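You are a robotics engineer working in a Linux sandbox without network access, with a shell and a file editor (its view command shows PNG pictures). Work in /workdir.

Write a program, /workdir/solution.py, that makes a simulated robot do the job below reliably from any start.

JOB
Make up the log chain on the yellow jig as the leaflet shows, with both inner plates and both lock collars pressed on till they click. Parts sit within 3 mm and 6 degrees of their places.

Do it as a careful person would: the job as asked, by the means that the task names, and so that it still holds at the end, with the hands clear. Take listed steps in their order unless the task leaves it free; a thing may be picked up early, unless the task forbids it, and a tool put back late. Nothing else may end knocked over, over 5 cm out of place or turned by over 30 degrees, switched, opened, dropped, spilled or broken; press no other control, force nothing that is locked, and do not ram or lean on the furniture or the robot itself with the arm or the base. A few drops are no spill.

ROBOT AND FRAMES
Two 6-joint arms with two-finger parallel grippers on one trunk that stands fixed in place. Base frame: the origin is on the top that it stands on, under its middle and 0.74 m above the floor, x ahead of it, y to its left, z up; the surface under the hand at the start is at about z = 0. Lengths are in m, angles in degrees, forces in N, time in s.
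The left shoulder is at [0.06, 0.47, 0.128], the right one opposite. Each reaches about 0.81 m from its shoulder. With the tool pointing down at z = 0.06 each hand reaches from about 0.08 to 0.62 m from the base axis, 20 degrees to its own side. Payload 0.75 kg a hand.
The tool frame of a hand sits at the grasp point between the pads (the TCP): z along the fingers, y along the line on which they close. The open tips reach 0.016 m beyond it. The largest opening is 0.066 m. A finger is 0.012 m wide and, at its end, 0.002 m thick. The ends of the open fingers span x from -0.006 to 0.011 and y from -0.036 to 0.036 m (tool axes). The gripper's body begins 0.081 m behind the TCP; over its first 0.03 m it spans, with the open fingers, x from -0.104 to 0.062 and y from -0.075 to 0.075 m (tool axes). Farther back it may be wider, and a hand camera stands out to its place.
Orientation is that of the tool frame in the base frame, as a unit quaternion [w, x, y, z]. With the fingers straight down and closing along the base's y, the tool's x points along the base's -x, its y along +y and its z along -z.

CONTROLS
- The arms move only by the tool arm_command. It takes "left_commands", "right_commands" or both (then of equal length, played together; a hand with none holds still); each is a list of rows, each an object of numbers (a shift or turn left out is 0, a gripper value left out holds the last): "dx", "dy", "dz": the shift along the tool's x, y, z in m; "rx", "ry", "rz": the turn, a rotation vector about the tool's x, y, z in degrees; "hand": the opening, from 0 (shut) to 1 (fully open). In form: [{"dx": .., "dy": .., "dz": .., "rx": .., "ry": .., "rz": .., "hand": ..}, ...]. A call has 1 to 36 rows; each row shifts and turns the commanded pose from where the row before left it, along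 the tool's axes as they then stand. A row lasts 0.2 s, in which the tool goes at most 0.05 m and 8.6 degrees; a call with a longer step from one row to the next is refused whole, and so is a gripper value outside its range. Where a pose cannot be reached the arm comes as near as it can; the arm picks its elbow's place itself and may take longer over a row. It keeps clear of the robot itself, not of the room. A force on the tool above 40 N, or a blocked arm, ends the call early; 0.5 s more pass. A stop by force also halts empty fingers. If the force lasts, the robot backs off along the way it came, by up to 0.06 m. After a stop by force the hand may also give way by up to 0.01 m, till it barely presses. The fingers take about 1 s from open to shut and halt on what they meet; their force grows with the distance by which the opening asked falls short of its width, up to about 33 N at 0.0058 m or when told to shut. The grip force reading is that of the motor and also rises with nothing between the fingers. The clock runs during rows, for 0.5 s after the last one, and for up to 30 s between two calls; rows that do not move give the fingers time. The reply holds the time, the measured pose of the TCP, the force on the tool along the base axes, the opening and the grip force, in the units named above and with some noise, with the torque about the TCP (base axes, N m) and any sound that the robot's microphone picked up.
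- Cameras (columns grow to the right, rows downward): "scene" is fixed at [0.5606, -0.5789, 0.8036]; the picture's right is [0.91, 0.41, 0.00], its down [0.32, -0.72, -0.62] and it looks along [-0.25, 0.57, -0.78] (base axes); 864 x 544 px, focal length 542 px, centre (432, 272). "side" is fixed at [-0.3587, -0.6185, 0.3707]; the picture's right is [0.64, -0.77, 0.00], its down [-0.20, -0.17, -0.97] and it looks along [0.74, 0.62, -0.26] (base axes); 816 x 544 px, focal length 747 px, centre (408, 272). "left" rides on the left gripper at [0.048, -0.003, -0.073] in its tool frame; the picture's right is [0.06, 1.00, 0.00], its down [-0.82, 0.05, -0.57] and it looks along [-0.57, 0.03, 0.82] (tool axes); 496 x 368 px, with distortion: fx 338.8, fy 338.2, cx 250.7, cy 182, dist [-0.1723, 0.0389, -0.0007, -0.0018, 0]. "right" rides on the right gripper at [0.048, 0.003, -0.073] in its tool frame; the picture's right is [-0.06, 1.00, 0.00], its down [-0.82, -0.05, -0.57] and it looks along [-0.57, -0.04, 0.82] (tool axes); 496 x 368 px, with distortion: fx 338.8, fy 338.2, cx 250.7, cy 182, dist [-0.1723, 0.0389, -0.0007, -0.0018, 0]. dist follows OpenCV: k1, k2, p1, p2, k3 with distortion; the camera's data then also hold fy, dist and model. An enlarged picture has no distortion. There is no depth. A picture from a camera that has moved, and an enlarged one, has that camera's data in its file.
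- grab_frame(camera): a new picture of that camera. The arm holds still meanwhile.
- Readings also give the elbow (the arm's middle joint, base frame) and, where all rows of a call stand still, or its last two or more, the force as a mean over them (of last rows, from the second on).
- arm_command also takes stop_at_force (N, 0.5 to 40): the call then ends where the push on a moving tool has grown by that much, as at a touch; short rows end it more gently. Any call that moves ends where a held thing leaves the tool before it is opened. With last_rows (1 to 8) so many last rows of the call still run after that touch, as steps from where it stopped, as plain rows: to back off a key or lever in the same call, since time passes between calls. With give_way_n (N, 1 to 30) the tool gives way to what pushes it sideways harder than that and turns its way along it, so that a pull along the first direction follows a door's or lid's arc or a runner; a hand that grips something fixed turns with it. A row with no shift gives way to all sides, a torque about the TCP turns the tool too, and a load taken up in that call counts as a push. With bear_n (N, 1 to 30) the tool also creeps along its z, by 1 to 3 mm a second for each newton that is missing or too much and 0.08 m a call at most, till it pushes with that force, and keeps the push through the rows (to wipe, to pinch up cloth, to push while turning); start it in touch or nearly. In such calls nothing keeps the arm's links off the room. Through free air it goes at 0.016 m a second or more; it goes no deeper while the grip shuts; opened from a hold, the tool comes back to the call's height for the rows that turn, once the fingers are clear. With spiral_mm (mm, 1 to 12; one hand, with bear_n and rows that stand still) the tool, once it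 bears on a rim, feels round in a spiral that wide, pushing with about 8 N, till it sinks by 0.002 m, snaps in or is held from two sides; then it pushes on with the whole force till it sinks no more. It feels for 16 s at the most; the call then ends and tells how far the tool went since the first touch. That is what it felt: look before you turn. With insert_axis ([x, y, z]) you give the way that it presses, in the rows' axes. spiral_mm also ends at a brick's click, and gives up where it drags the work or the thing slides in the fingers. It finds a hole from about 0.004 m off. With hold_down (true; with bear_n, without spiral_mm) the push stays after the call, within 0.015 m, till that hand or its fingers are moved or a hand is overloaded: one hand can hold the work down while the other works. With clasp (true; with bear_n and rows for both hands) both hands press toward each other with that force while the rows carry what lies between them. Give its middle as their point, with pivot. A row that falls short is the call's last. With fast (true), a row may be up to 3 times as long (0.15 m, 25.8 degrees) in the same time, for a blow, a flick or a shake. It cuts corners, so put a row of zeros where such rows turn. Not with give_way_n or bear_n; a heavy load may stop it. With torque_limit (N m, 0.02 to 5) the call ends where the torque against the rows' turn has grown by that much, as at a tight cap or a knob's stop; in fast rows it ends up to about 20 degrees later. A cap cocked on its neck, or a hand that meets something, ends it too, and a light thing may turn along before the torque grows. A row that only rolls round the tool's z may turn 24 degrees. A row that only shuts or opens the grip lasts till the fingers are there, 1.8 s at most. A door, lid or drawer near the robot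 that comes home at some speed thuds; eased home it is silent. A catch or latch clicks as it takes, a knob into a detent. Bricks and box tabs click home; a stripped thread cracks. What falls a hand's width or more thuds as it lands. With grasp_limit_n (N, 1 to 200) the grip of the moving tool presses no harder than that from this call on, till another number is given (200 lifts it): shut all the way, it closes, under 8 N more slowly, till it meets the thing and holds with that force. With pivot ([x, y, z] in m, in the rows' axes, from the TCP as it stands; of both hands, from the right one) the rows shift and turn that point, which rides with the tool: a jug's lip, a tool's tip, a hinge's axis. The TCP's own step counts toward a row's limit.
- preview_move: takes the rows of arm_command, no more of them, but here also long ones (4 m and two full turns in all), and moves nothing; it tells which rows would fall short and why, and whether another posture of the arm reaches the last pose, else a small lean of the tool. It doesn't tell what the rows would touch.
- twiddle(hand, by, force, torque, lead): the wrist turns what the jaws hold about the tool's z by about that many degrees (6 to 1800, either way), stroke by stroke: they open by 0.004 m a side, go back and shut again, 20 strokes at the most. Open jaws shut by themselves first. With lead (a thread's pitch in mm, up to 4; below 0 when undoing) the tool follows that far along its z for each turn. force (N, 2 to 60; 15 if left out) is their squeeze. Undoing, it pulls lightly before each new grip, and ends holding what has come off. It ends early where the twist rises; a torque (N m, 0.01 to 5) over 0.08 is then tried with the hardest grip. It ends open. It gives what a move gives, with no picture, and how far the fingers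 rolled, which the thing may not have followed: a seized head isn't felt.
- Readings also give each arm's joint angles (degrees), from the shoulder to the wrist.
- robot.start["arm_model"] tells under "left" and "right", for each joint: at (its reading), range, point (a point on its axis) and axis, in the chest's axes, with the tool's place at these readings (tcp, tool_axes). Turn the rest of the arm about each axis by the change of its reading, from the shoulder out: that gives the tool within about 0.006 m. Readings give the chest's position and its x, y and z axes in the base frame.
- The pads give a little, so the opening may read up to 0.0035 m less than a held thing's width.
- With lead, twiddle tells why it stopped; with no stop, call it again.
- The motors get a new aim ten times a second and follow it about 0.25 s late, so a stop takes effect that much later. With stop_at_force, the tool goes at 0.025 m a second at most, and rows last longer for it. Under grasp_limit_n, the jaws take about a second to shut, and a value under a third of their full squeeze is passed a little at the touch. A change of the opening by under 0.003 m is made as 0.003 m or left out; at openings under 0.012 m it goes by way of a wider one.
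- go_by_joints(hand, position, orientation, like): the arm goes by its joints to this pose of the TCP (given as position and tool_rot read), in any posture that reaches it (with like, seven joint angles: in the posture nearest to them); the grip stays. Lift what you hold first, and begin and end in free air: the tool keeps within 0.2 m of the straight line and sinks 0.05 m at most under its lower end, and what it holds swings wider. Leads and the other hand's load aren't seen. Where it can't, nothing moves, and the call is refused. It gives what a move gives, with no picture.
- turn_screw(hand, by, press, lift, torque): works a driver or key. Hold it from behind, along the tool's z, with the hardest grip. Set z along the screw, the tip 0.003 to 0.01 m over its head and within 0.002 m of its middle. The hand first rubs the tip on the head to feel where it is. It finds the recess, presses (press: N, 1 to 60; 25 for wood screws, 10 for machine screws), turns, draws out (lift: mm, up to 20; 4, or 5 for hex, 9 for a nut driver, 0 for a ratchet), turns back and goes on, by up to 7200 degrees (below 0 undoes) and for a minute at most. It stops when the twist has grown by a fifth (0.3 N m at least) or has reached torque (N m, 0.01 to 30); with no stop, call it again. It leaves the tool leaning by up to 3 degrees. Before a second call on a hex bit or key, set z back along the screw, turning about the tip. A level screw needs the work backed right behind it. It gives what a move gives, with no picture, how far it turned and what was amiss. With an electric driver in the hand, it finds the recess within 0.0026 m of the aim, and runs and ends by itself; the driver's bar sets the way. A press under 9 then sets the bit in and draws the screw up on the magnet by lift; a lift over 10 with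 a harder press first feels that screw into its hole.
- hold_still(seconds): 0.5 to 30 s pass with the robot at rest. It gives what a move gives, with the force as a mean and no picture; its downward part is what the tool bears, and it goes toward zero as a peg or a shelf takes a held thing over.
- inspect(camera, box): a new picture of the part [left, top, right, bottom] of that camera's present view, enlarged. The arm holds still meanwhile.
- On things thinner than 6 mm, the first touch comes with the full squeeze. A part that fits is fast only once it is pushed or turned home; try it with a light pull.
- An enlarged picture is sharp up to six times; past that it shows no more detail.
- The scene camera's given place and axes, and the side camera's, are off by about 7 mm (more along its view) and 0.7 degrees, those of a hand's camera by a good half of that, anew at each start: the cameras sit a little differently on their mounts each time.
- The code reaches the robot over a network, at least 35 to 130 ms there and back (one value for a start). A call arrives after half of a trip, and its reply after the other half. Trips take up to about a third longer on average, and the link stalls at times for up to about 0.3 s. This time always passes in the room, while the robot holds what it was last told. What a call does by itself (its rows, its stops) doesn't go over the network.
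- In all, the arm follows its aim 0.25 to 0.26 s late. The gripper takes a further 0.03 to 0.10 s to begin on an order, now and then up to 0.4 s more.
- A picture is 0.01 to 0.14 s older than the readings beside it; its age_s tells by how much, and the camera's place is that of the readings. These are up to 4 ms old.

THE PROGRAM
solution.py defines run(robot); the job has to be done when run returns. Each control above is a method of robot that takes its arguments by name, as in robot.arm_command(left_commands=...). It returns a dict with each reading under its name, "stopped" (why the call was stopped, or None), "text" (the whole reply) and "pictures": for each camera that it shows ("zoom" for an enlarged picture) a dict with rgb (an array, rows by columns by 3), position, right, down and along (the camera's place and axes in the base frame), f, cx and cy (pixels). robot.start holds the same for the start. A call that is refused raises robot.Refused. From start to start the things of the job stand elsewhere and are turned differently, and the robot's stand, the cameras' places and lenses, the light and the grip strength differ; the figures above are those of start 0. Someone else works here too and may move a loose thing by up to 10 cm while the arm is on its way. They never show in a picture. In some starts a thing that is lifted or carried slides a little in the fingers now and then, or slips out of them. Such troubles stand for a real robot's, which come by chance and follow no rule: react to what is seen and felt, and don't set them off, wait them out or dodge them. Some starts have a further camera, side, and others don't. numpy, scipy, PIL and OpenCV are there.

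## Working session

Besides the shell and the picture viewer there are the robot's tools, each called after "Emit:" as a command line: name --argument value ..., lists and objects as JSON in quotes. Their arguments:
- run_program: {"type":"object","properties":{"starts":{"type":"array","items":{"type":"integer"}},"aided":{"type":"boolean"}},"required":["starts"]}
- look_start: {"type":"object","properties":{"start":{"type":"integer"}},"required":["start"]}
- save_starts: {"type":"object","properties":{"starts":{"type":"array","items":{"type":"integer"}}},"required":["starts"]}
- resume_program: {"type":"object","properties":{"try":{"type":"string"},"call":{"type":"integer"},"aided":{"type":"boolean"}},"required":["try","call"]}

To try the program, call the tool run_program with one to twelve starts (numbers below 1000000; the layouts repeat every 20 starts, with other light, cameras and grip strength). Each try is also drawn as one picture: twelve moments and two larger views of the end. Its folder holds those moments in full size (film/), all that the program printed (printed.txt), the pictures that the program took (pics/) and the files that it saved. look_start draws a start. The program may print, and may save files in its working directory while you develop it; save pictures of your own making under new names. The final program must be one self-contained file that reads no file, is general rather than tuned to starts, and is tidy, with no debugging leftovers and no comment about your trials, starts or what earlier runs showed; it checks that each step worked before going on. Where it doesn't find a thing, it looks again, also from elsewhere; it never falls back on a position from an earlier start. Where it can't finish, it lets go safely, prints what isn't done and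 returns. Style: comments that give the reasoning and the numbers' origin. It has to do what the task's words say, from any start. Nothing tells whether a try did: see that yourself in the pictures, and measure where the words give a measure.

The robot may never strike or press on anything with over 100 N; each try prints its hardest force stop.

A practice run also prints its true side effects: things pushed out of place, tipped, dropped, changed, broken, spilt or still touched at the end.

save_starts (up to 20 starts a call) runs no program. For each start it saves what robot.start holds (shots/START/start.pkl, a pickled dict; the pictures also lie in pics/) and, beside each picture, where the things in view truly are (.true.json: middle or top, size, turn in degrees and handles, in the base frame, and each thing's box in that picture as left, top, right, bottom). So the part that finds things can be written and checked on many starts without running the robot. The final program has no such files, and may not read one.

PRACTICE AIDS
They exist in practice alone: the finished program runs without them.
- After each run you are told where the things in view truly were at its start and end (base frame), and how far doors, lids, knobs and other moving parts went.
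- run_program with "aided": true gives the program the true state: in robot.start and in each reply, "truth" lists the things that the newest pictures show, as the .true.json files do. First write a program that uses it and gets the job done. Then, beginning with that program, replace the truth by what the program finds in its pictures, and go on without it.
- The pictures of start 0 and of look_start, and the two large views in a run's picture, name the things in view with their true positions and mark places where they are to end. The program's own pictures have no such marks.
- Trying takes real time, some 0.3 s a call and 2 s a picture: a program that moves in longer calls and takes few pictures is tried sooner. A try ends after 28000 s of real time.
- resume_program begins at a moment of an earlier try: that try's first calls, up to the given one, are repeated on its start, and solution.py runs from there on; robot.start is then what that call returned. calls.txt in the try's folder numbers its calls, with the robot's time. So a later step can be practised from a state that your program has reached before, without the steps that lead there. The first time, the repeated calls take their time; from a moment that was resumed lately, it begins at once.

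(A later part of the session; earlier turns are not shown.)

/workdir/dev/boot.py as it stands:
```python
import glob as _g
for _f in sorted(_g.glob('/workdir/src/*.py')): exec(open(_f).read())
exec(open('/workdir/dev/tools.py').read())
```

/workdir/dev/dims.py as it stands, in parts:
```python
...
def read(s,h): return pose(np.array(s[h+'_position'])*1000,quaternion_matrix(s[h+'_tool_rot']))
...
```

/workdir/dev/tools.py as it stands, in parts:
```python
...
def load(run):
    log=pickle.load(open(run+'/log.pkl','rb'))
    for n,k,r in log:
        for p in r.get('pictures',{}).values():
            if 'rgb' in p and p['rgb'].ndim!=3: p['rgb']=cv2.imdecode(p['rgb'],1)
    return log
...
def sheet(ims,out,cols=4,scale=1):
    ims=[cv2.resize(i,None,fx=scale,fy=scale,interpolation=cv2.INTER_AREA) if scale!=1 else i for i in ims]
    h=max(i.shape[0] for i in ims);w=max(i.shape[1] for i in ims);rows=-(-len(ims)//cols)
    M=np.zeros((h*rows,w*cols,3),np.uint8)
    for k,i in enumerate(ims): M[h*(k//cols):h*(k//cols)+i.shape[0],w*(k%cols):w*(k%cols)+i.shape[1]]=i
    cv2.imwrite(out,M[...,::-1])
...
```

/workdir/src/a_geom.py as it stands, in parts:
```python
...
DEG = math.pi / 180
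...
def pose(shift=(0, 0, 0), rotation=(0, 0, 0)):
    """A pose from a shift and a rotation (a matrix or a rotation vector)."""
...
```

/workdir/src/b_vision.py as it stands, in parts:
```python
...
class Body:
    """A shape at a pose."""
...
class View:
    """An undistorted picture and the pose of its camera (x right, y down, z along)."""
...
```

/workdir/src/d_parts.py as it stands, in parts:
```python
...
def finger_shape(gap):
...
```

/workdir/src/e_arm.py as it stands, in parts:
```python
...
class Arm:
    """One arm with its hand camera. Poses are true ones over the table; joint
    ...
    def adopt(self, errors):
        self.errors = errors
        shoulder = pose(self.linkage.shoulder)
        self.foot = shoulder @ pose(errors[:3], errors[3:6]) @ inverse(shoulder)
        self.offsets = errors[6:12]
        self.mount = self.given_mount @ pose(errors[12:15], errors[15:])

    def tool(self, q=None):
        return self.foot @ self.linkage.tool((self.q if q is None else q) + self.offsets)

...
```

Emit:
run_program --starts '[3,4,5,7,10,11,12,14,15,17,18,19]' --aided true

```text
start 3: the program crashed; ended at 62 s after 46 calls; force stops 0; side effects: none; picture: runs/013_start3/film.png
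truly, at the start (base frame, m): pin link middle [0.047, 0.238, 0.029], turned -172.0 degrees; bush link middle [0.12, -0.032, 0.017], turned 76.0 degrees; chain roller middle [0.437, 0.312, 0.013], turned 41.0 degrees; chain roller middle [0.204, 0.278, 0.013], turned 24.0 degrees; brass shim middle [0.45, 0.389, 0.001], turned -158.0 degrees; bush link middle [0.354, 0.301, 0.017], turned -110.0 degrees; chain roller middle [0.382, 0.169, 0.013], turned -161.0 degrees; chain roller middle [0.226, 0.032, 0.013], turned -130.0 degrees; brass shim middle [0.067, 0.167, 0.001], turned 137.0 degrees; spur plate middle [0.427, -0.183, 0.013], turned -89.0 degrees; inner plate middle [0.199, -0.095, 0.009], turned -89.0 degrees; lock collar middle [0.405, -0.008, 0.006], turned 98.0 degrees; inner plate middle [0.28, -0.2, 0.013], turned -91.0 degrees; lock collar middle [0.345, -0.093, 0.006], turned 173.0 degrees; leaflet middle [0.596, 0.082, 0.133], turned -91.0 degrees; sanding arbor middle [0.255, -0.33, 0.061], turned -90.0 degrees
truly, at the end (base frame, m): pin link middle [0.047, 0.238, 0.029], turned -172.0 degrees; bush link middle [0.12, -0.032, 0.017], turned 76.0 degrees; chain roller middle [0.437, 0.312, 0.013], turned 41.0 degrees; chain roller middle [0.204, 0.278, 0.013], turned 24.0 degrees; brass shim middle [0.45, 0.389, 0.001], turned -158.0 degrees; bush link middle [0.354, 0.301, 0.017], turned -110.0 degrees; chain roller middle [0.382, 0.169, 0.013], turned -161.0 degrees; chain roller middle [0.226, 0.032, 0.013], turned -130.0 degrees; brass shim middle [0.067, 0.167, 0.001], turned 137.0 degrees; spur plate middle [0.427, -0.183, 0.013], turned -89.0 degrees; inner plate middle [0.199, -0.095, 0.009], turned -89.0 degrees; lock collar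 middle [0.405, -0.008, 0.006], turned 98.0 degrees; inner plate middle [0.28, -0.2, 0.013], turned -91.0 degrees; lock collar middle [0.345, -0.093, 0.006], turned 173.0 degrees; pilot drill middle [0.255, -0.39, 0.059], turned 90.0 degrees; thumb screw middle [0.255, -0.44, 0.034], turned 90.0 degrees
jig (0.7781062170521257, 659) [336.56  60.09   2.17   0.01  -0.01  -1.59]
0.76 0.83 0.84 0.87 0.83 0.86 0.87 0.86 0.79 
 left 1.8
real 89 cpu 3
Traceback (most recent call last):
  File "solution.py", line 708, in run
    try: main(L)
         ~~~~^^^
  File "solution.py", line 785, in main
    park(a)
    ~~~~^^^
  File "solution.py", line 742, in park
    def park(a): a.travel(a.joints(pose([300,a.outward*440,200],DOWN)),room,load)
                 ~~~~~~~~^^^^^^^^^^^^^^^^^^^^^^^^^^^^^^^^^^^^^^^^^^^^^^^^^^^^^^^^
  File "solution.py", line 657, in travel
    level = np.linspace(corners[1], corners[2], 2 + int(np.abs(corners[1] - corners[2]).max() / (3 * DEG)))
                                                               ~~~~~~~~~~~^~~~~~~~~~~~
TypeError: unsupported operand type(s) for -: 'float' and 'NoneType'

start 4: the program ran to its end; ended at 96 s after 74 calls; force stops 0; side effects: none; picture: runs/013_start4/film.png
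truly, at the start (base frame, m): pin link middle [0.199, 0.285, 0.029], turned 97.0 degrees; bush link middle [0.185, 0.049, 0.017], turned 45.0 degrees; chain roller middle [0.065, 0.207, 0.013], turned -54.0 degrees; chain roller middle [0.103, -0.135, 0.013], turned -178.0 degrees; brass shim middle [0.397, 0.021, 0.008], turned -71.0 degrees; bush link middle [0.281, 0.235, 0.017], turned 65.0 degrees; chain roller middle [0.404, 0.257, 0.013], turned 58.0 degrees; chain roller middle [0.052, -0.11, 0.013], turned -67.0 degrees; brass shim middle [0.348, 0.194, 0.001], turned 69.0 degrees; spur plate middle [0.412, -0.214, 0.014], turned -105.0 degrees; inner plate middle [0.239, -0.213, 0.014], turned -101.0 degrees; lock collar middle [0.399, 0.187, 0.006], turned 100.0 degrees; inner plate middle [0.3, -0.204, 0.014], turned -95.0 degrees; lock collar middle [0.481, -0.264, 0.006], turned 17.0 degrees; leaflet middle [0.574, 0.014, 0.133], turned -92.0 degrees; sanding arbor middle [0.255, -0.38, 0.061], turned -90.0 degrees
truly, at the end (base frame, m): pin link middle [0.199, 0.285, 0.029], turned 97.0 degrees; bush link middle [0.185, 0.049, 0.017], turned 45.0 degrees; chain roller middle [0.065, 0.207, 0.013], turned -54.0 degrees; chain roller middle [0.103, -0.135, 0.013], turned -178.0 degrees; brass shim middle [0.397, 0.021, 0.008], turned -71.0 degrees; bush link middle [0.281, 0.235, 0.017], turned 65.0 degrees; chain roller middle [0.404, 0.257, 0.013], turned 58.0 degrees; chain roller middle [0.052, -0.11, 0.013], turned -67.0 degrees; brass shim middle [0.348, 0.194, 0.001], turned 69.0 degrees; spur plate middle [0.412, -0.214, 0.014], turned -105.0 degrees; inner plate middle [0.239, -0.213, 0.014], turned -101.0 degrees; lock collar middle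 [0.399, 0.187, 0.006], turned 100.0 degrees; inner plate middle [0.3, -0.204, 0.014], turned -95.0 degrees; lock collar middle [0.481, -0.264, 0.006], turned 17.0 degrees; pilot drill middle [0.255, -0.44, 0.059], turned 90.0 degrees; sanding arbor middle [0.255, -0.38, 0.061], turned -90.0 degrees
jig (0.7672347177661767, 874) [316.77  27.24   2.81   0.01  -0.    -1.58]
0.8 0.83 0.86 0.89 0.88 0.87 0.89 0.86 0.83 
 left 1.2
0.74 0.79 0.74 0.83 0.87 0.84 0.88 0.75 0.75 
 right 1.3
setback there is no free way [  52. -110.   13.]
no station right [ 481. -264.    6.]
real 135 cpu 5

start 5: the program ran to its end; ended at 115 s after 73 calls; force stops 0; side effects: none; picture: runs/013_start5/film.png
truly, at the start (base frame, m): pin link middle [0.253, 0.281, 0.029], turned -174.0 degrees; bush link middle [0.481, 0.243, 0.017], turned 103.0 degrees; chain roller middle [0.295, 0.391, 0.013], turned -120.0 degrees; chain roller middle [0.35, 0.269, 0.013], turned -109.0 degrees; brass shim middle [0.498, 0.02, 0.001], turned 87.0 degrees; bush link middle [0.397, 0.391, 0.017], turned 29.0 degrees; chain roller middle [0.132, 0.028, 0.013], turned -104.0 degrees; chain roller middle [0.24, 0.049, 0.013], turned -146.0 degrees; brass shim middle [0.309, 0.059, 0.007], turned 144.0 degrees; spur plate middle [0.479, -0.17, 0.014], turned -99.0 degrees; inner plate middle [0.3, -0.202, 0.013], turned -89.0 degrees; lock collar middle [0.435, 0.013, 0.006], turned 74.0 degrees; inner plate middle [0.255, -0.055, 0.002], turned -97.0 degrees; lock collar middle [0.386, -0.24, 0.006], turned -25.0 degrees; sanding arbor middle [0.305, -0.33, 0.061], turned -90.0 degrees; leaflet middle [0.648, 0.051, 0.133], turned -90.0 degrees
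truly, at the end (base frame, m): pin link middle [0.253, 0.281, 0.029], turned -174.0 degrees; bush link middle [0.481, 0.243, 0.017], turned 103.0 degrees; chain roller middle [0.295, 0.391, 0.013], turned -120.0 degrees; chain roller middle [0.35, 0.269, 0.013], turned -109.0 degrees; brass shim middle [0.498, 0.02, 0.001], turned 87.0 degrees; bush link middle [0.397, 0.391, 0.017], turned 29.0 degrees; chain roller middle [0.132, 0.028, 0.013], turned -104.0 degrees; chain roller middle [0.24, 0.049, 0.013], turned -146.0 degrees; brass shim middle [0.309, 0.059, 0.007], turned 144.0 degrees; spur plate middle [0.479, -0.17, 0.014], turned -99.0 degrees; inner plate middle [0.3, -0.202, 0.013], turned -89.0 degrees; lock collar middle [0.435, 0.013, 0.006], turned 74.0 degrees; inner plate middle [0.255, -0.055, 0.002], turned -97.0 degrees; lock collar middle [0.386, -0.24, 0.006], turned -25.0 degrees; pilot drill middle [0.305, -0.39, 0.059], turned 90.0 degrees; thumb screw middle [0.305, -0.44, 0.034], turned 90.0 degrees
jig (0.8182126640508789, 672) [362.35  65.75 -10.11   0.    -0.02  -1.57]
0.79 0.83 0.84 0.88 0.82 0.87 0.88 0.87 0.82 
 left 1.3
no station left [498.  20.   1.]
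no station right [362.35  45.75  12.  ]
0.85 0.86 0.89 0.87 0.88 0.89 0.87 0.81 
 right 0.8
real 155 cpu 5

start 7: the program crashed; ended at 108 s after 77 calls; force stops 0; side effects: none; picture: runs/013_start7/film.png
truly, at the start (base frame, m): pin link middle [0.187, 0.218, 0.029], turned -5.0 degrees; bush link middle [0.208, 0.32, 0.017], turned 3.0 degrees; chain roller middle [0.301, 0.36, 0.013], turned 135.0 degrees; chain roller middle [0.163, 0.035, 0.013], turned 176.0 degrees; brass shim middle [0.13, 0.111, 0.001], turned 9.0 degrees; bush link middle [0.059, 0.317, 0.017], turned -117.0 degrees; chain roller middle [0.098, -0.111, 0.013], turned 6.0 degrees; chain roller middle [0.091, -0.166, 0.013], turned -51.0 degrees; brass shim middle [0.192, 0.119, 0.001], turned 127.0 degrees; spur plate middle [0.332, -0.21, 0.014], turned -90.0 degrees; inner plate middle [0.173, -0.214, 0.014], turned -94.0 degrees; lock collar middle [0.333, -0.039, 0.006], turned 99.0 degrees; inner plate middle [0.237, -0.211, 0.014], turned -77.0 degrees; lock collar middle [0.317, -0.29, 0.006], turned 175.0 degrees; leaflet middle [0.516, 0.118, 0.133], turned -89.0 degrees; sanding arbor middle [0.205, -0.38, 0.061], turned -90.0 degrees
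truly, at the end (base frame, m): pin link middle [0.187, 0.218, 0.029], turned -5.0 degrees; bush link middle [0.208, 0.32, 0.017], turned 3.0 degrees; chain roller middle [0.301, 0.36, 0.013], turned 135.0 degrees; chain roller middle [0.163, 0.035, 0.013], turned 176.0 degrees; brass shim middle [0.13, 0.111, 0.001], turned 9.0 degrees; bush link middle [0.059, 0.317, 0.017], turned -117.0 degrees; chain roller middle [0.098, -0.111, 0.013], turned 6.0 degrees; chain roller middle [0.091, -0.166, 0.013], turned -51.0 degrees; brass shim middle [0.192, 0.119, 0.001], turned 127.0 degrees; spur plate middle [0.332, -0.21, 0.014], turned -90.0 degrees; inner plate middle [0.173, -0.214, 0.014], turned -94.0 degrees; lock collar middle [0.333, -0.039, 0.006], turned 99.0 degrees; inner plate middle [0.237, -0.211, 0.014], turned -77.0 degrees; lock collar middle [0.317, -0.29, 0.006], turned 175.0 degrees; sanding arbor middle [0.205, -0.38, 0.061], turned -90.0 degrees; pilot drill middle [0.205, -0.44, 0.059], turned 90.0 degrees
jig (0.8272092176769112, 672) [262.59  42.34   0.29   0.02   0.    -1.56]
0.75 0.72 0.8 0.85 0.79 0.84 0.8 0.85 0.76 
 left 2.4
0.74 0.75 0.82 0.86 0.84 0.82 0.87 0.76 0.77 
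 right 1.7
real 143 cpu 5
Traceback (most recent call last):
  File "solution.py", line 708, in run
    try: main(L)
         ~~~~^^^
  File "solution.py", line 785, in main
    park(a)
    ~~~~^^^
  File "solution.py", line 742, in park
    def park(a): a.travel(a.joints(pose([300,a.outward*440,200],DOWN)),room,load)
                 ~~~~~~~~^^^^^^^^^^^^^^^^^^^^^^^^^^^^^^^^^^^^^^^^^^^^^^^^^^^^^^^^
  File "solution.py", line 657, in travel
    level = np.linspace(corners[1], corners[2], 2 + int(np.abs(corners[1] - corners[2]).max() / (3 * DEG)))
                                                               ~~~~~~~~~~~^~~~~~~~~~~~
TypeError: unsupported operand type(s) for -: 'float' and 'NoneType'

start 10: the program ran to its end; ended at 92 s after 75 calls; force stops 0; side effects: none; picture: runs/013_start10/film.png
truly, at the start (base frame, m): pin link middle [0.241, 0.283, 0.029], turned 4.0 degrees; bush link middle [0.14, 0.116, 0.017], turned 11.0 degrees; chain roller middle [0.216, 0.2, 0.013], turned 56.0 degrees; chain roller middle [0.389, 0.162, 0.013], turned -109.0 degrees; brass shim middle [0.544, 0.224, 0.001], turned 59.0 degrees; bush link middle [0.309, 0.189, 0.017], turned 43.0 degrees; chain roller middle [0.179, 0.032, 0.013], turned -167.0 degrees; chain roller middle [0.402, -0.124, 0.013], turned 171.0 degrees; brass shim middle [0.384, -0.074, 0.012], turned 40.0 degrees; spur plate middle [0.43, -0.261, 0.014], turned -102.0 degrees; inner plate middle [0.166, -0.27, 0.002], turned -71.0 degrees; lock collar middle [0.391, -0.076, 0.006], turned 116.0 degrees; inner plate middle [0.193, -0.147, 0.002], turned -119.0 degrees; lock collar middle [0.376, -0.176, 0.006], turned -49.0 degrees; sanding arbor middle [0.255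, -0.43, 0.061], turned -90.0 degrees; leaflet middle [0.589, -0.025, 0.133], turned -90.0 degrees
truly, at the end (base frame, m): pin link middle [0.241, 0.283, 0.029], turned 4.0 degrees; bush link middle [0.14, 0.116, 0.017], turned 11.0 degrees; chain roller middle [0.216, 0.2, 0.013], turned 56.0 degrees; chain roller middle [0.389, 0.162, 0.013], turned -109.0 degrees; brass shim middle [0.544, 0.224, 0.001], turned 59.0 degrees; bush link middle [0.309, 0.189, 0.017], turned 43.0 degrees; chain roller middle [0.179, 0.032, 0.013], turned -167.0 degrees; chain roller middle [0.402, -0.124, 0.013], turned 171.0 degrees; brass shim middle [0.384, -0.074, 0.012], turned 40.0 degrees; spur plate middle [0.43, -0.261, 0.014], turned -102.0 degrees; inner plate middle [0.166, -0.27, 0.002], turned -71.0 degrees; lock collar middle [0.391, -0.076, 0.006], turned 116.0 degrees; inner plate middle [0.193, -0.147, 0.002], turned -119.0 degrees; lock collar middle [0.376, -0.176, 0.006], turned -49.0 degrees; sanding arbor middle [0.255, -0.43, 0.061], turned -90.0 degrees; pilot drill middle [0.255, -0.49, 0.059], turned 90.0 degrees
jig (0.6908246929319959, 879) [301.53 -13.    11.99   0.     0.01  -1.57]
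0.75 0.81 0.81 0.84 0.76 0.83 0.87 0.84 0.76 
 left 1.6
no station left [544. 224.   1.]
0.76 0.83 0.86 0.85 0.84 0.86 0.9 0.78 0.77 
 right 1.5
real 132 cpu 5

start 11: the program ran to its end; ended at 103 s after 75 calls; force stops 0; side effects: none; picture: runs/013_start11/film.png
truly, at the start (base frame, m): pin link middle [0.227, 0.222, 0.029], turned 80.0 degrees; bush link middle [0.377, 0.358, 0.017], turned 64.0 degrees; chain roller middle [0.251, 0.134, 0.013], turned 80.0 degrees; chain roller middle [0.142, 0.256, 0.013], turned 31.0 degrees; brass shim middle [0.475, 0.132, 0.01], turned -14.0 degrees; bush link middle [0.457, 0.22, 0.017], turned 19.0 degrees; chain roller middle [0.42, 0.02, 0.013], turned -55.0 degrees; chain roller middle [0.246, 0.015, 0.013], turned -169.0 degrees; brass shim middle [0.352, 0.233, 0.001], turned 137.0 degrees; spur plate middle [0.447, -0.188, 0.013], turned -90.0 degrees; inner plate middle [0.216, -0.199, 0.002], turned -73.0 degrees; lock collar middle [0.506, -0.115, 0.006], turned 150.0 degrees; inner plate middle [0.369, -0.202, 0.014], turned -90.0 degrees; lock collar middle [0.394, -0.324, 0.006], turned -22.0 degrees; sanding arbor middle [0.305, -0.38, 0.061], turned -90.0 degrees; leaflet middle [0.642, 0.029, 0.133], turned -89.0 degrees
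truly, at the end (base frame, m): pin link middle [0.227, 0.222, 0.029], turned 80.0 degrees; bush link middle [0.377, 0.358, 0.017], turned 64.0 degrees; chain roller middle [0.251, 0.134, 0.013], turned 80.0 degrees; chain roller middle [0.142, 0.256, 0.013], turned 31.0 degrees; brass shim middle [0.475, 0.132, 0.01], turned -14.0 degrees; bush link middle [0.457, 0.22, 0.017], turned 19.0 degrees; chain roller middle [0.42, 0.02, 0.013], turned -55.0 degrees; chain roller middle [0.246, 0.015, 0.013], turned -169.0 degrees; brass shim middle [0.352, 0.233, 0.001], turned 137.0 degrees; spur plate middle [0.447, -0.188, 0.013], turned -90.0 degrees; inner plate middle [0.216, -0.199, 0.002], turned -73.0 degrees; lock collar middle [0.506, -0.115, 0.006], turned 150.0 degrees; inner plate middle [0.369, -0.202, 0.014], turned -90.0 degrees; lock collar middle [0.394, -0.324, 0.006], turned -22.0 degrees; pilot drill middle [0.305, -0.44, 0.059], turned 90.0 degrees; sanding arbor middle [0.305, -0.38, 0.061], turned -90.0 degrees
jig (0.6951149287818021, 871) [364.13  13.9   13.74   0.01  -0.01  -1.58]
0.77 0.81 0.85 0.84 0.81 0.85 0.86 0.84 0.78 
 left 1.6
0.81 0.85 0.82 0.86 0.88 0.86 0.9 0.87 0.8 
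 right 1.7
no station right [ 506. -115.    6.]
no station right [ 394. -324.    6.]
real 138 cpu 5

start 12: the program crashed; ended at 108 s after 72 calls; force stops 0; side effects: none; picture: runs/013_start12/film.png
truly, at the start (base frame, m): pin link middle [0.223, 0.229, 0.029], turned -8.0 degrees; bush link middle [0.214, -0.024, 0.017], turned 152.0 degrees; chain roller middle [0.404, 0.419, 0.013], turned 45.0 degrees; chain roller middle [0.288, 0.118, 0.013], turned -140.0 degrees; brass shim middle [0.415, 0.26, 0.001], turned 70.0 degrees; bush link middle [0.514, 0.397, 0.017], turned 63.0 degrees; chain roller middle [0.157, -0.199, 0.013], turned -111.0 degrees; chain roller middle [0.432, 0.166, 0.013], turned 176.0 degrees; brass shim middle [0.431, 0.109, 0.001], turned 126.0 degrees; spur plate middle [0.432, -0.159, 0.014], turned -96.0 degrees; inner plate middle [0.304, -0.138, 0.012], turned -90.0 degrees; lock collar middle [0.489, 0.259, 0.006], turned 122.0 degrees; inner plate middle [0.355, -0.16, 0.014], turned -90.0 degrees; lock collar middle [0.434, -0.04, 0.006], turned -19.0 degrees; sanding arbor middle [0.305, -0.33, 0.061], turned -90.0 degrees; pilot drill middle [0.305, -0.39, 0.059], turned 90.0 degrees
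truly, at the end (base frame, m): pin link middle [0.223, 0.229, 0.029], turned -8.0 degrees; bush link middle [0.214, -0.024, 0.017], turned 152.0 degrees; chain roller middle [0.404, 0.419, 0.013], turned 45.0 degrees; chain roller middle [0.288, 0.118, 0.013], turned -140.0 degrees; brass shim middle [0.415, 0.26, 0.001], turned 70.0 degrees; bush link middle [0.514, 0.397, 0.017], turned 63.0 degrees; chain roller middle [0.157, -0.199, 0.013], turned -111.0 degrees; chain roller middle [0.432, 0.166, 0.013], turned 176.0 degrees; brass shim middle [0.431, 0.109, 0.001], turned 126.0 degrees; spur plate middle [0.432, -0.159, 0.014], turned -96.0 degrees; inner plate middle [0.304, -0.138, 0.012], turned -90.0 degrees; lock collar middle [0.489, 0.259, 0.006], turned 122.0 degrees; inner plate middle [0.355, -0.16, 0.014], turned -90.0 degrees; lock collar middle [0.434, -0.04, 0.006], turned -19.0 degrees; sanding arbor middle [0.305, -0.33, 0.061], turned -90.0 degrees; pilot drill middle [0.305, -0.39, 0.059], turned 90.0 degrees
jig (0.795022966594147, 657) [363.63  97.62  15.83   0.03   0.    -1.56]
0.8 0.82 0.85 0.89 0.84 0.87 0.89 0.84 0.79 
 left 1.2
no station left [514. 397.  17.]
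no station right [363.63  77.62  12.  ]
0.85 0.8 0.86 0.85 0.88 0.88 0.87 0.8 
 right 1.4
real 149 cpu 5
Traceback (most recent call last):
  File "solution.py", line 708, in run
    try: main(L)
         ~~~~^^^
  File "solution.py", line 785, in main
    park(a)
    ~~~~^^^
  File "solution.py", line 742, in park
    def park(a): a.travel(a.joints(pose([300,a.outward*440,200],DOWN)),room,load)
                 ~~~~~~~~^^^^^^^^^^^^^^^^^^^^^^^^^^^^^^^^^^^^^^^^^^^^^^^^^^^^^^^^
  File "solution.py", line 657, in travel
    level = np.linspace(corners[1], corners[2], 2 + int(np.abs(corners[1] - corners[2]).max() / (3 * DEG)))
                                                               ~~~~~~~~~~~^~~~~~~~~~~~
TypeError: unsupported operand type(s) for -: 'float' and 'NoneType'

start 14: the program crashed; ended at 107 s after 74 calls; force stops 0; side effects: none; picture: runs/013_start14/film.png
truly, at the start (base frame, m): pin link middle [0.205, 0.384, 0.029], turned 133.0 degrees; bush link middle [0.376, 0.386, 0.017], turned 60.0 degrees; chain roller middle [0.117, 0.163, 0.013], turned 54.0 degrees; chain roller middle [0.238, 0.304, 0.013], turned 101.0 degrees; brass shim middle [0.201, -0.002, 0.001], turned 1.0 degrees; bush link middle [0.5, 0.358, 0.017], turned 78.0 degrees; chain roller middle [0.355, 0.126, 0.013], turned -50.0 degrees; chain roller middle [0.337, 0.275, 0.013], turned 75.0 degrees; brass shim middle [0.343, -0.206, 0.007], turned -6.0 degrees; spur plate middle [0.438, -0.171, 0.014], turned -96.0 degrees; inner plate middle [0.176, -0.106, 0.002], turned -82.0 degrees; lock collar middle [0.449, 0.107, 0.006], turned -161.0 degrees; inner plate middle [0.279, -0.156, 0.014], turned -92.0 degrees; lock collar middle [0.303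, -0.274, 0.006], turned -170.0 degrees; leaflet middle [0.595, 0.067, 0.133], turned -89.0 degrees; sanding arbor middle [0.255, -0.33, 0.061], turned -90.0 degrees
truly, at the end (base frame, m): pin link middle [0.205, 0.384, 0.029], turned 133.0 degrees; bush link middle [0.376, 0.386, 0.017], turned 60.0 degrees; chain roller middle [0.117, 0.163, 0.013], turned 54.0 degrees; chain roller middle [0.238, 0.304, 0.013], turned 101.0 degrees; brass shim middle [0.201, -0.002, 0.001], turned 1.0 degrees; bush link middle [0.5, 0.358, 0.017], turned 78.0 degrees; chain roller middle [0.355, 0.126, 0.013], turned -50.0 degrees; chain roller middle [0.337, 0.275, 0.013], turned 75.0 degrees; brass shim middle [0.343, -0.206, 0.007], turned -6.0 degrees; spur plate middle [0.438, -0.171, 0.014], turned -96.0 degrees; inner plate middle [0.176, -0.106, 0.002], turned -82.0 degrees; lock collar middle [0.449, 0.107, 0.006], turned -161.0 degrees; inner plate middle [0.279, -0.156, 0.014], turned -92.0 degrees; lock collar middle [0.303, -0.274, 0.006], turned -170.0 degrees; sanding arbor middle [0.255, -0.33, 0.061], turned -90.0 degrees; pilot drill middle [0.255, -0.39, 0.059], turned 90.0 degrees
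jig (0.794234018237506, 659) [315.01  94.67   0.99   0.02  -0.01  -1.55]
0.77 0.74 0.8 0.87 0.8 0.85 0.88 0.8 0.76 
 left 1.3
no station right [315.01  74.67  12.  ]
0.84 0.78 0.87 0.88 0.88 0.9 0.88 0.81 
 right 1.6
real 147 cpu 5
Traceback (most recent call last):
  File "solution.py", line 708, in run
    try: main(L)
         ~~~~^^^
  File "solution.py", line 785, in main
    park(a)
    ~~~~^^^
  File "solution.py", line 742, in park
    def park(a): a.travel(a.joints(pose([300,a.outward*440,200],DOWN)),room,load)
                 ~~~~~~~~^^^^^^^^^^^^^^^^^^^^^^^^^^^^^^^^^^^^^^^^^^^^^^^^^^^^^^^^
  File "solution.py", line 657, in travel
    level = np.linspace(corners[1], corners[2], 2 + int(np.abs(corners[1] - corners[2]).max() / (3 * DEG)))
                                                               ~~~~~~~~~~~^~~~~~~~~~~~
TypeError: unsupported operand type(s) for -: 'float' and 'NoneType'

start 15: the program ran to its end; ended at 112 s after 78 calls; force stops 0; side effects: none; picture: runs/013_start15/film.png
truly, at the start (base frame, m): pin link middle [0.453, 0.38, 0.029], turned 6.0 degrees; bush link middle [0.087, 0.289, 0.017], turned 34.0 degrees; chain roller middle [0.435, 0.145, 0.013], turned -114.0 degrees; chain roller middle [0.284, 0.07, 0.013], turned 75.0 degrees; brass shim middle [0.465, -0.072, 0.001], turned -3.0 degrees; bush link middle [0.226, 0.224, 0.017], turned 76.0 degrees; chain roller middle [0.197, -0.166, 0.013], turned -113.0 degrees; chain roller middle [0.16, 0.116, 0.013], turned -169.0 degrees; brass shim middle [0.461, 0.267, 0.001], turned -23.0 degrees; spur plate middle [0.445, -0.249, 0.014], turned -88.0 degrees; inner plate middle [0.274, -0.204, 0.014], turned -91.0 degrees; lock collar middle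 [0.376, 0.242, 0.006], turned -158.0 degrees; inner plate middle [0.355, -0.21, 0.014], turned -90.0 degrees; lock collar middle [0.345, -0.224, 0.006], turned 104.0 degrees; sanding arbor middle [0.305, -0.38, 0.061], turned -90.0 degrees; leaflet middle [0.645, 0.069, 0.133], turned -90.0 degrees
truly, at the end (base frame, m): pin link middle [0.453, 0.38, 0.029], turned 6.0 degrees; bush link middle [0.087, 0.289, 0.017], turned 34.0 degrees; chain roller middle [0.435, 0.145, 0.013], turned -114.0 degrees; chain roller middle [0.284, 0.07, 0.013], turned 75.0 degrees; brass shim middle [0.465, -0.072, 0.001], turned -3.0 degrees; bush link middle [0.226, 0.224, 0.017], turned 76.0 degrees; chain roller middle [0.197, -0.166, 0.013], turned -113.0 degrees; chain roller middle [0.16, 0.116, 0.013], turned -169.0 degrees; brass shim middle [0.461, 0.267, 0.001], turned -23.0 degrees; spur plate middle [0.445, -0.249, 0.014], turned -88.0 degrees; inner plate middle [0.274, -0.204, 0.014], turned -91.0 degrees; lock collar middle [0.376, 0.242, 0.006], turned -158.0 degrees; inner plate middle [0.355, -0.21, 0.014], turned -90.0 degrees; lock collar middle [0.345, -0.224, 0.006], turned 104.0 degrees; pilot drill middle [0.305, -0.44, 0.059], turned 90.0 degrees; sanding arbor middle [0.305, -0.38, 0.061], turned -90.0 degrees
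jig (0.8126398144386152, 670) [350.22  30.54   2.83   0.     0.01  -1.56]
0.8 0.83 0.85 0.87 0.83 0.88 0.9 0.83 0.78 
 left 1.3
0.79 0.86 0.83 0.89 0.88 0.88 0.92 0.88 0.78 
 right 1.0
real 149 cpu 5

start 17: the program ran to its end; ended at 101 s after 76 calls; force stops 0; side effects: none; picture: runs/013_start17/film.png
truly, at the start (base frame, m): pin link middle [0.153, -0.005, 0.029], turned 93.0 degrees; bush link middle [0.129, 0.122, 0.017], turned -131.0 degrees; chain roller middle [0.431, -0.07, 0.013], turned 69.0 degrees; chain roller middle [0.47, 0.224, 0.013], turned -70.0 degrees; brass shim middle [0.323, 0.095, 0.013], turned 142.0 degrees; bush link middle [0.255, -0.023, 0.017], turned 109.0 degrees; chain roller middle [0.266, -0.114, 0.013], turned -11.0 degrees; chain roller middle [0.116, -0.154, 0.013], turned 125.0 degrees; brass shim middle [0.327, 0.175, 0.001], turned -99.0 degrees; spur plate middle [0.458, -0.172, 0.014], turned -90.0 degrees; inner plate middle [0.305, -0.204, 0.014], turned -89.0 degrees; lock collar middle [0.484, -0.031, 0.006], turned -6.0 degrees; inner plate middle [0.362, -0.246, 0.014], turned -90.0 degrees; lock collar middle [0.553, -0.274, 0.006], turned 99.0 degrees; sanding arbor middle [0.305, -0.38, 0.061], turned -90.0 degrees; wide washer middle [0.435, -0.4, 0.014], turned 90.0 degrees
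truly, at the end (base frame, m): pin link middle [0.153, -0.005, 0.029], turned 93.0 degrees; bush link middle [0.129, 0.122, 0.017], turned -131.0 degrees; chain roller middle [0.431, -0.07, 0.013], turned 69.0 degrees; chain roller middle [0.47, 0.224, 0.013], turned -70.0 degrees; brass shim middle [0.323, 0.095, 0.013], turned 142.0 degrees; bush link middle [0.255, -0.023, 0.017], turned 109.0 degrees; chain roller middle [0.266, -0.114, 0.013], turned -11.0 degrees; chain roller middle [0.116, -0.154, 0.013], turned 125.0 degrees; brass shim middle [0.327, 0.175, 0.001], turned -99.0 degrees; spur plate middle [0.458, -0.172, 0.014], turned -90.0 degrees; inner plate middle [0.305, -0.204, 0.014], turned -89.0 degrees; lock collar middle [0.484, -0.031, 0.006], turned -6.0 degrees; inner plate middle [0.362, -0.246, 0.014], turned -90.0 degrees; lock collar middle [0.553, -0.274, 0.006], turned 99.0 degrees; pilot drill middle [0.305, -0.44, 0.059], turned 90.0 degrees; sanding arbor middle [0.305, -0.38, 0.061], turned -90.0 degrees
jig (0.7864932510043295, 666) [348.85  17.32 -10.47  -0.     0.01  -1.59]
0.82 0.84 0.86 0.85 0.82 0.86 0.89 0.87 0.81 
 left 2.4
0.78 0.82 0.79 0.79 0.83 0.83 0.87 0.82 0.73 
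 right 1.8
no station right [ 553. -274.    6.]
real 145 cpu 5

start 18: the program ran to its end; ended at 112 s after 77 calls; force stops 0; side effects: none; picture: runs/013_start18/film.png
truly, at the start (base frame, m): pin link middle [0.157, 0.132, 0.029], turned 54.0 degrees; bush link middle [0.208, 0.347, 0.017], turned -135.0 degrees; chain roller middle [0.279, 0.193, 0.013], turned -154.0 degrees; chain roller middle [0.447, 0.242, 0.013], turned -23.0 degrees; brass shim middle [0.288, -0.064, 0.001], turned 86.0 degrees; bush link middle [0.361, 0.321, 0.017], turned -96.0 degrees; chain roller middle [0.202, 0.237, 0.013], turned 94.0 degrees; chain roller middle [0.406, 0.166, 0.013], turned 97.0 degrees; brass shim middle [0.434, 0.351, 0.001], turned 11.0 degrees; spur plate middle [0.462, -0.212, 0.014], turned -95.0 degrees; inner plate middle [0.233, -0.221, 0.01], turned -70.0 degrees; lock collar middle [0.346, 0.229, 0.006], turned -66.0 degrees; inner plate middle [0.342, -0.185, 0.013], turned -90.0 degrees; lock collar middle [0.44, -0.027, 0.006], turned 147.0 degrees; leaflet middle [0.626, 0.042, 0.133], turned -88.0 degrees; sanding arbor middle [0.305, -0.38, 0.061], turned -90.0 degrees
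truly, at the end (base frame, m): pin link middle [0.157, 0.132, 0.029], turned 54.0 degrees; bush link middle [0.208, 0.347, 0.017], turned -135.0 degrees; chain roller middle [0.279, 0.193, 0.013], turned -154.0 degrees; chain roller middle [0.447, 0.242, 0.013], turned -23.0 degrees; brass shim middle [0.288, -0.064, 0.001], turned 86.0 degrees; bush link middle [0.361, 0.321, 0.017], turned -96.0 degrees; chain roller middle [0.202, 0.237, 0.013], turned 94.0 degrees; chain roller middle [0.406, 0.166, 0.013], turned 97.0 degrees; brass shim middle [0.434, 0.351, 0.001], turned 11.0 degrees; spur plate middle [0.462, -0.212, 0.014], turned -95.0 degrees; inner plate middle [0.233, -0.221, 0.01], turned -70.0 degrees; lock collar middle [0.346, 0.229, 0.006], turned -66.0 degrees; inner plate middle [0.342, -0.185, 0.013], turned -90.0 degrees; lock collar middle [0.44, -0.027, 0.006], turned 147.0 degrees; pilot drill middle [0.305, -0.44, 0.059], turned 90.0 degrees; sanding arbor middle [0.305, -0.38, 0.061], turned -90.0 degrees
jig (0.82559020329101, 673) [355.1   15.81  -2.54  -0.01  -0.    -1.57]
0.81 0.86 0.87 0.84 0.87 0.88 0.89 0.88 0.85 
 left 1.2
0.71 0.8 0.71 0.74 0.76 0.8 0.83 0.79 0.69 
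 right 1.4
real 144 cpu 5

start 19: the program ran to its end; ended at 104 s after 77 calls; force stops 0; side effects: none; picture: runs/013_start19/film.png
truly, at the start (base frame, m): pin link middle [0.389, 0.244, 0.029], turned 52.0 degrees; bush link middle [0.237, 0.201, 0.017], turned -14.0 degrees; chain roller middle [0.354, 0.164, 0.013], turned -6.0 degrees; chain roller middle [0.276, -0.059, 0.013], turned 150.0 degrees; brass shim middle [0.447, -0.177, 0.001], turned 108.0 degrees; bush link middle [0.432, 0.098, 0.017], turned -88.0 degrees; chain roller middle [0.505, -0.037, 0.013], turned 177.0 degrees; chain roller middle [0.221, -0.111, 0.013], turned 50.0 degrees; brass shim middle [0.311, 0.064, 0.008], turned -86.0 degrees; spur plate middle [0.46, -0.264, 0.014], turned -85.0 degrees; inner plate middle [0.252, -0.26, 0.009], turned -90.0 degrees; lock collar middle [0.466, 0.224, 0.006], turned -158.0 degrees; inner plate middle [0.364, -0.265, 0.014], turned -90.0 degrees; lock collar middle [0.45, -0.116, 0.006], turned -136.0 degrees; sanding arbor middle [0.305, -0.43, 0.061], turned -90.0 degrees; wide washer middle [0.435, -0.45, 0.014], turned 90.0 degrees
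truly, at the end (base frame, m): pin link middle [0.389, 0.244, 0.029], turned 52.0 degrees; bush link middle [0.237, 0.201, 0.017], turned -14.0 degrees; chain roller middle [0.354, 0.164, 0.013], turned -6.0 degrees; chain roller middle [0.276, -0.059, 0.013], turned 150.0 degrees; brass shim middle [0.447, -0.177, 0.001], turned 108.0 degrees; bush link middle [0.432, 0.098, 0.017], turned -88.0 degrees; chain roller middle [0.505, -0.037, 0.013], turned 177.0 degrees; chain roller middle [0.221, -0.111, 0.013], turned 50.0 degrees; brass shim middle [0.311, 0.064, 0.008], turned -86.0 degrees; spur plate middle [0.46, -0.264, 0.014], turned -85.0 degrees; inner plate middle [0.252, -0.26, 0.009], turned -90.0 degrees; lock collar middle [0.466, 0.224, 0.006], turned -158.0 degrees; inner plate middle [0.364, -0.265, 0.014], turned -90.0 degrees; lock collar middle [0.45, -0.116, 0.006], turned -136.0 degrees; sanding arbor middle [0.305, -0.43, 0.061], turned -90.0 degrees; pilot drill middle [0.305, -0.49, 0.059], turned 90.0 degrees
jig (0.8288223701302536, 677) [354.16 -31.6    2.8   -0.     0.01  -1.58]
0.8 0.83 0.84 0.83 0.88 0.86 0.87 0.87 0.87 
 left 1.8
0.82 0.84 0.85 0.88 0.76 0.86 0.9 0.86 0.82 
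 right 1.3
real 145 cpu 5
```

```bash
cd /workdir; du -sh runs; df -h . | tail -1
```

```text
643M	runs
/dev/vda        252G  2.2G   80G   3% /
```

```bash
cd /workdir && cat > dev/data.py <<'E'
def runs13(): return sorted(glob.glob('/workdir/runs/01[23]_start*'),key=lambda r:int(r.split('start')[1]))
def open_run(run):
    log=load(run);notes=pickle.load(open(run+'/notes.pkl','rb'))
    class R: start=log[0][2]
    arms={}
    for n in notes:
        if n[1]=='errors':
            a=Arm(R,n[2]);a.adopt(n[3]);arms[n[2]]=a;jig=n[4]
    return log,notes,arms,jig
def hand_view(log,a,i,q):
    v=View(log[i][2]['pictures']['zoom'],a.tool(q)@a.mount);v.q=q;v.blinds=[Body(finger_shape(66),a.tool(q))];return v
def true_jig(truth):
    t=[t for t in truth if t['name']=='sanding arbor'][0]
    return pose([t['centre'][0]*1000+50,t['centre'][1]*1000+400,0],-Z*90*DEG)
E
cat > tmp/t1.py <<'E'
exec(open('/workdir/dev/boot.py').read());exec(open('dev/data.py').read())
by={}
for run in runs13():
    log,notes,arms,jig=open_run(run)
    for n in notes:
        if n[1]=='close': by.setdefault(n[4]['name'],[]).append((run,log[n[0]][2]['pictures']['zoom']['rgb'],n[4]))
    if run.endswith('start8'): print([n[2] for n in notes if n[1]=='scene'][0][:2], log[5][2]['pictures']['zoom']['rgb'].shape)
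ims=[]
for k,l in by.items():
    print(k,len(l))
    for run,im,t in l[::max(1,len(l)//5)][:5]: ims.append(cv2.resize(im,(300,int(300*im.shape[0]/im.shape[1])))[:230])
sheet(ims,'tmp/o.png',5,1)
E
python3 tmp/t1.py
```

```text
[{'name': 'pin link', 'centre': [0.24, 0.134, 0.029], 'size': [0.098, 0.032, 0.057], 'yaw': -87.0, 'tilt': 0, 'foot_top_z': [0.0, 0.057]}, {'name': 'bush link', 'centre': [0.18, 0.239, 0.017], 'size': [0.098, 0.032, 0.035], 'yaw': -1.0, 'tilt': 0, 'foot_top_z': [0.0, 0.035]}] (544, 864, 3)
chain roller 51
bush link 24
brass shim 24
pin link 13
lock collar 20
inner plate 24
spur plate 12
```

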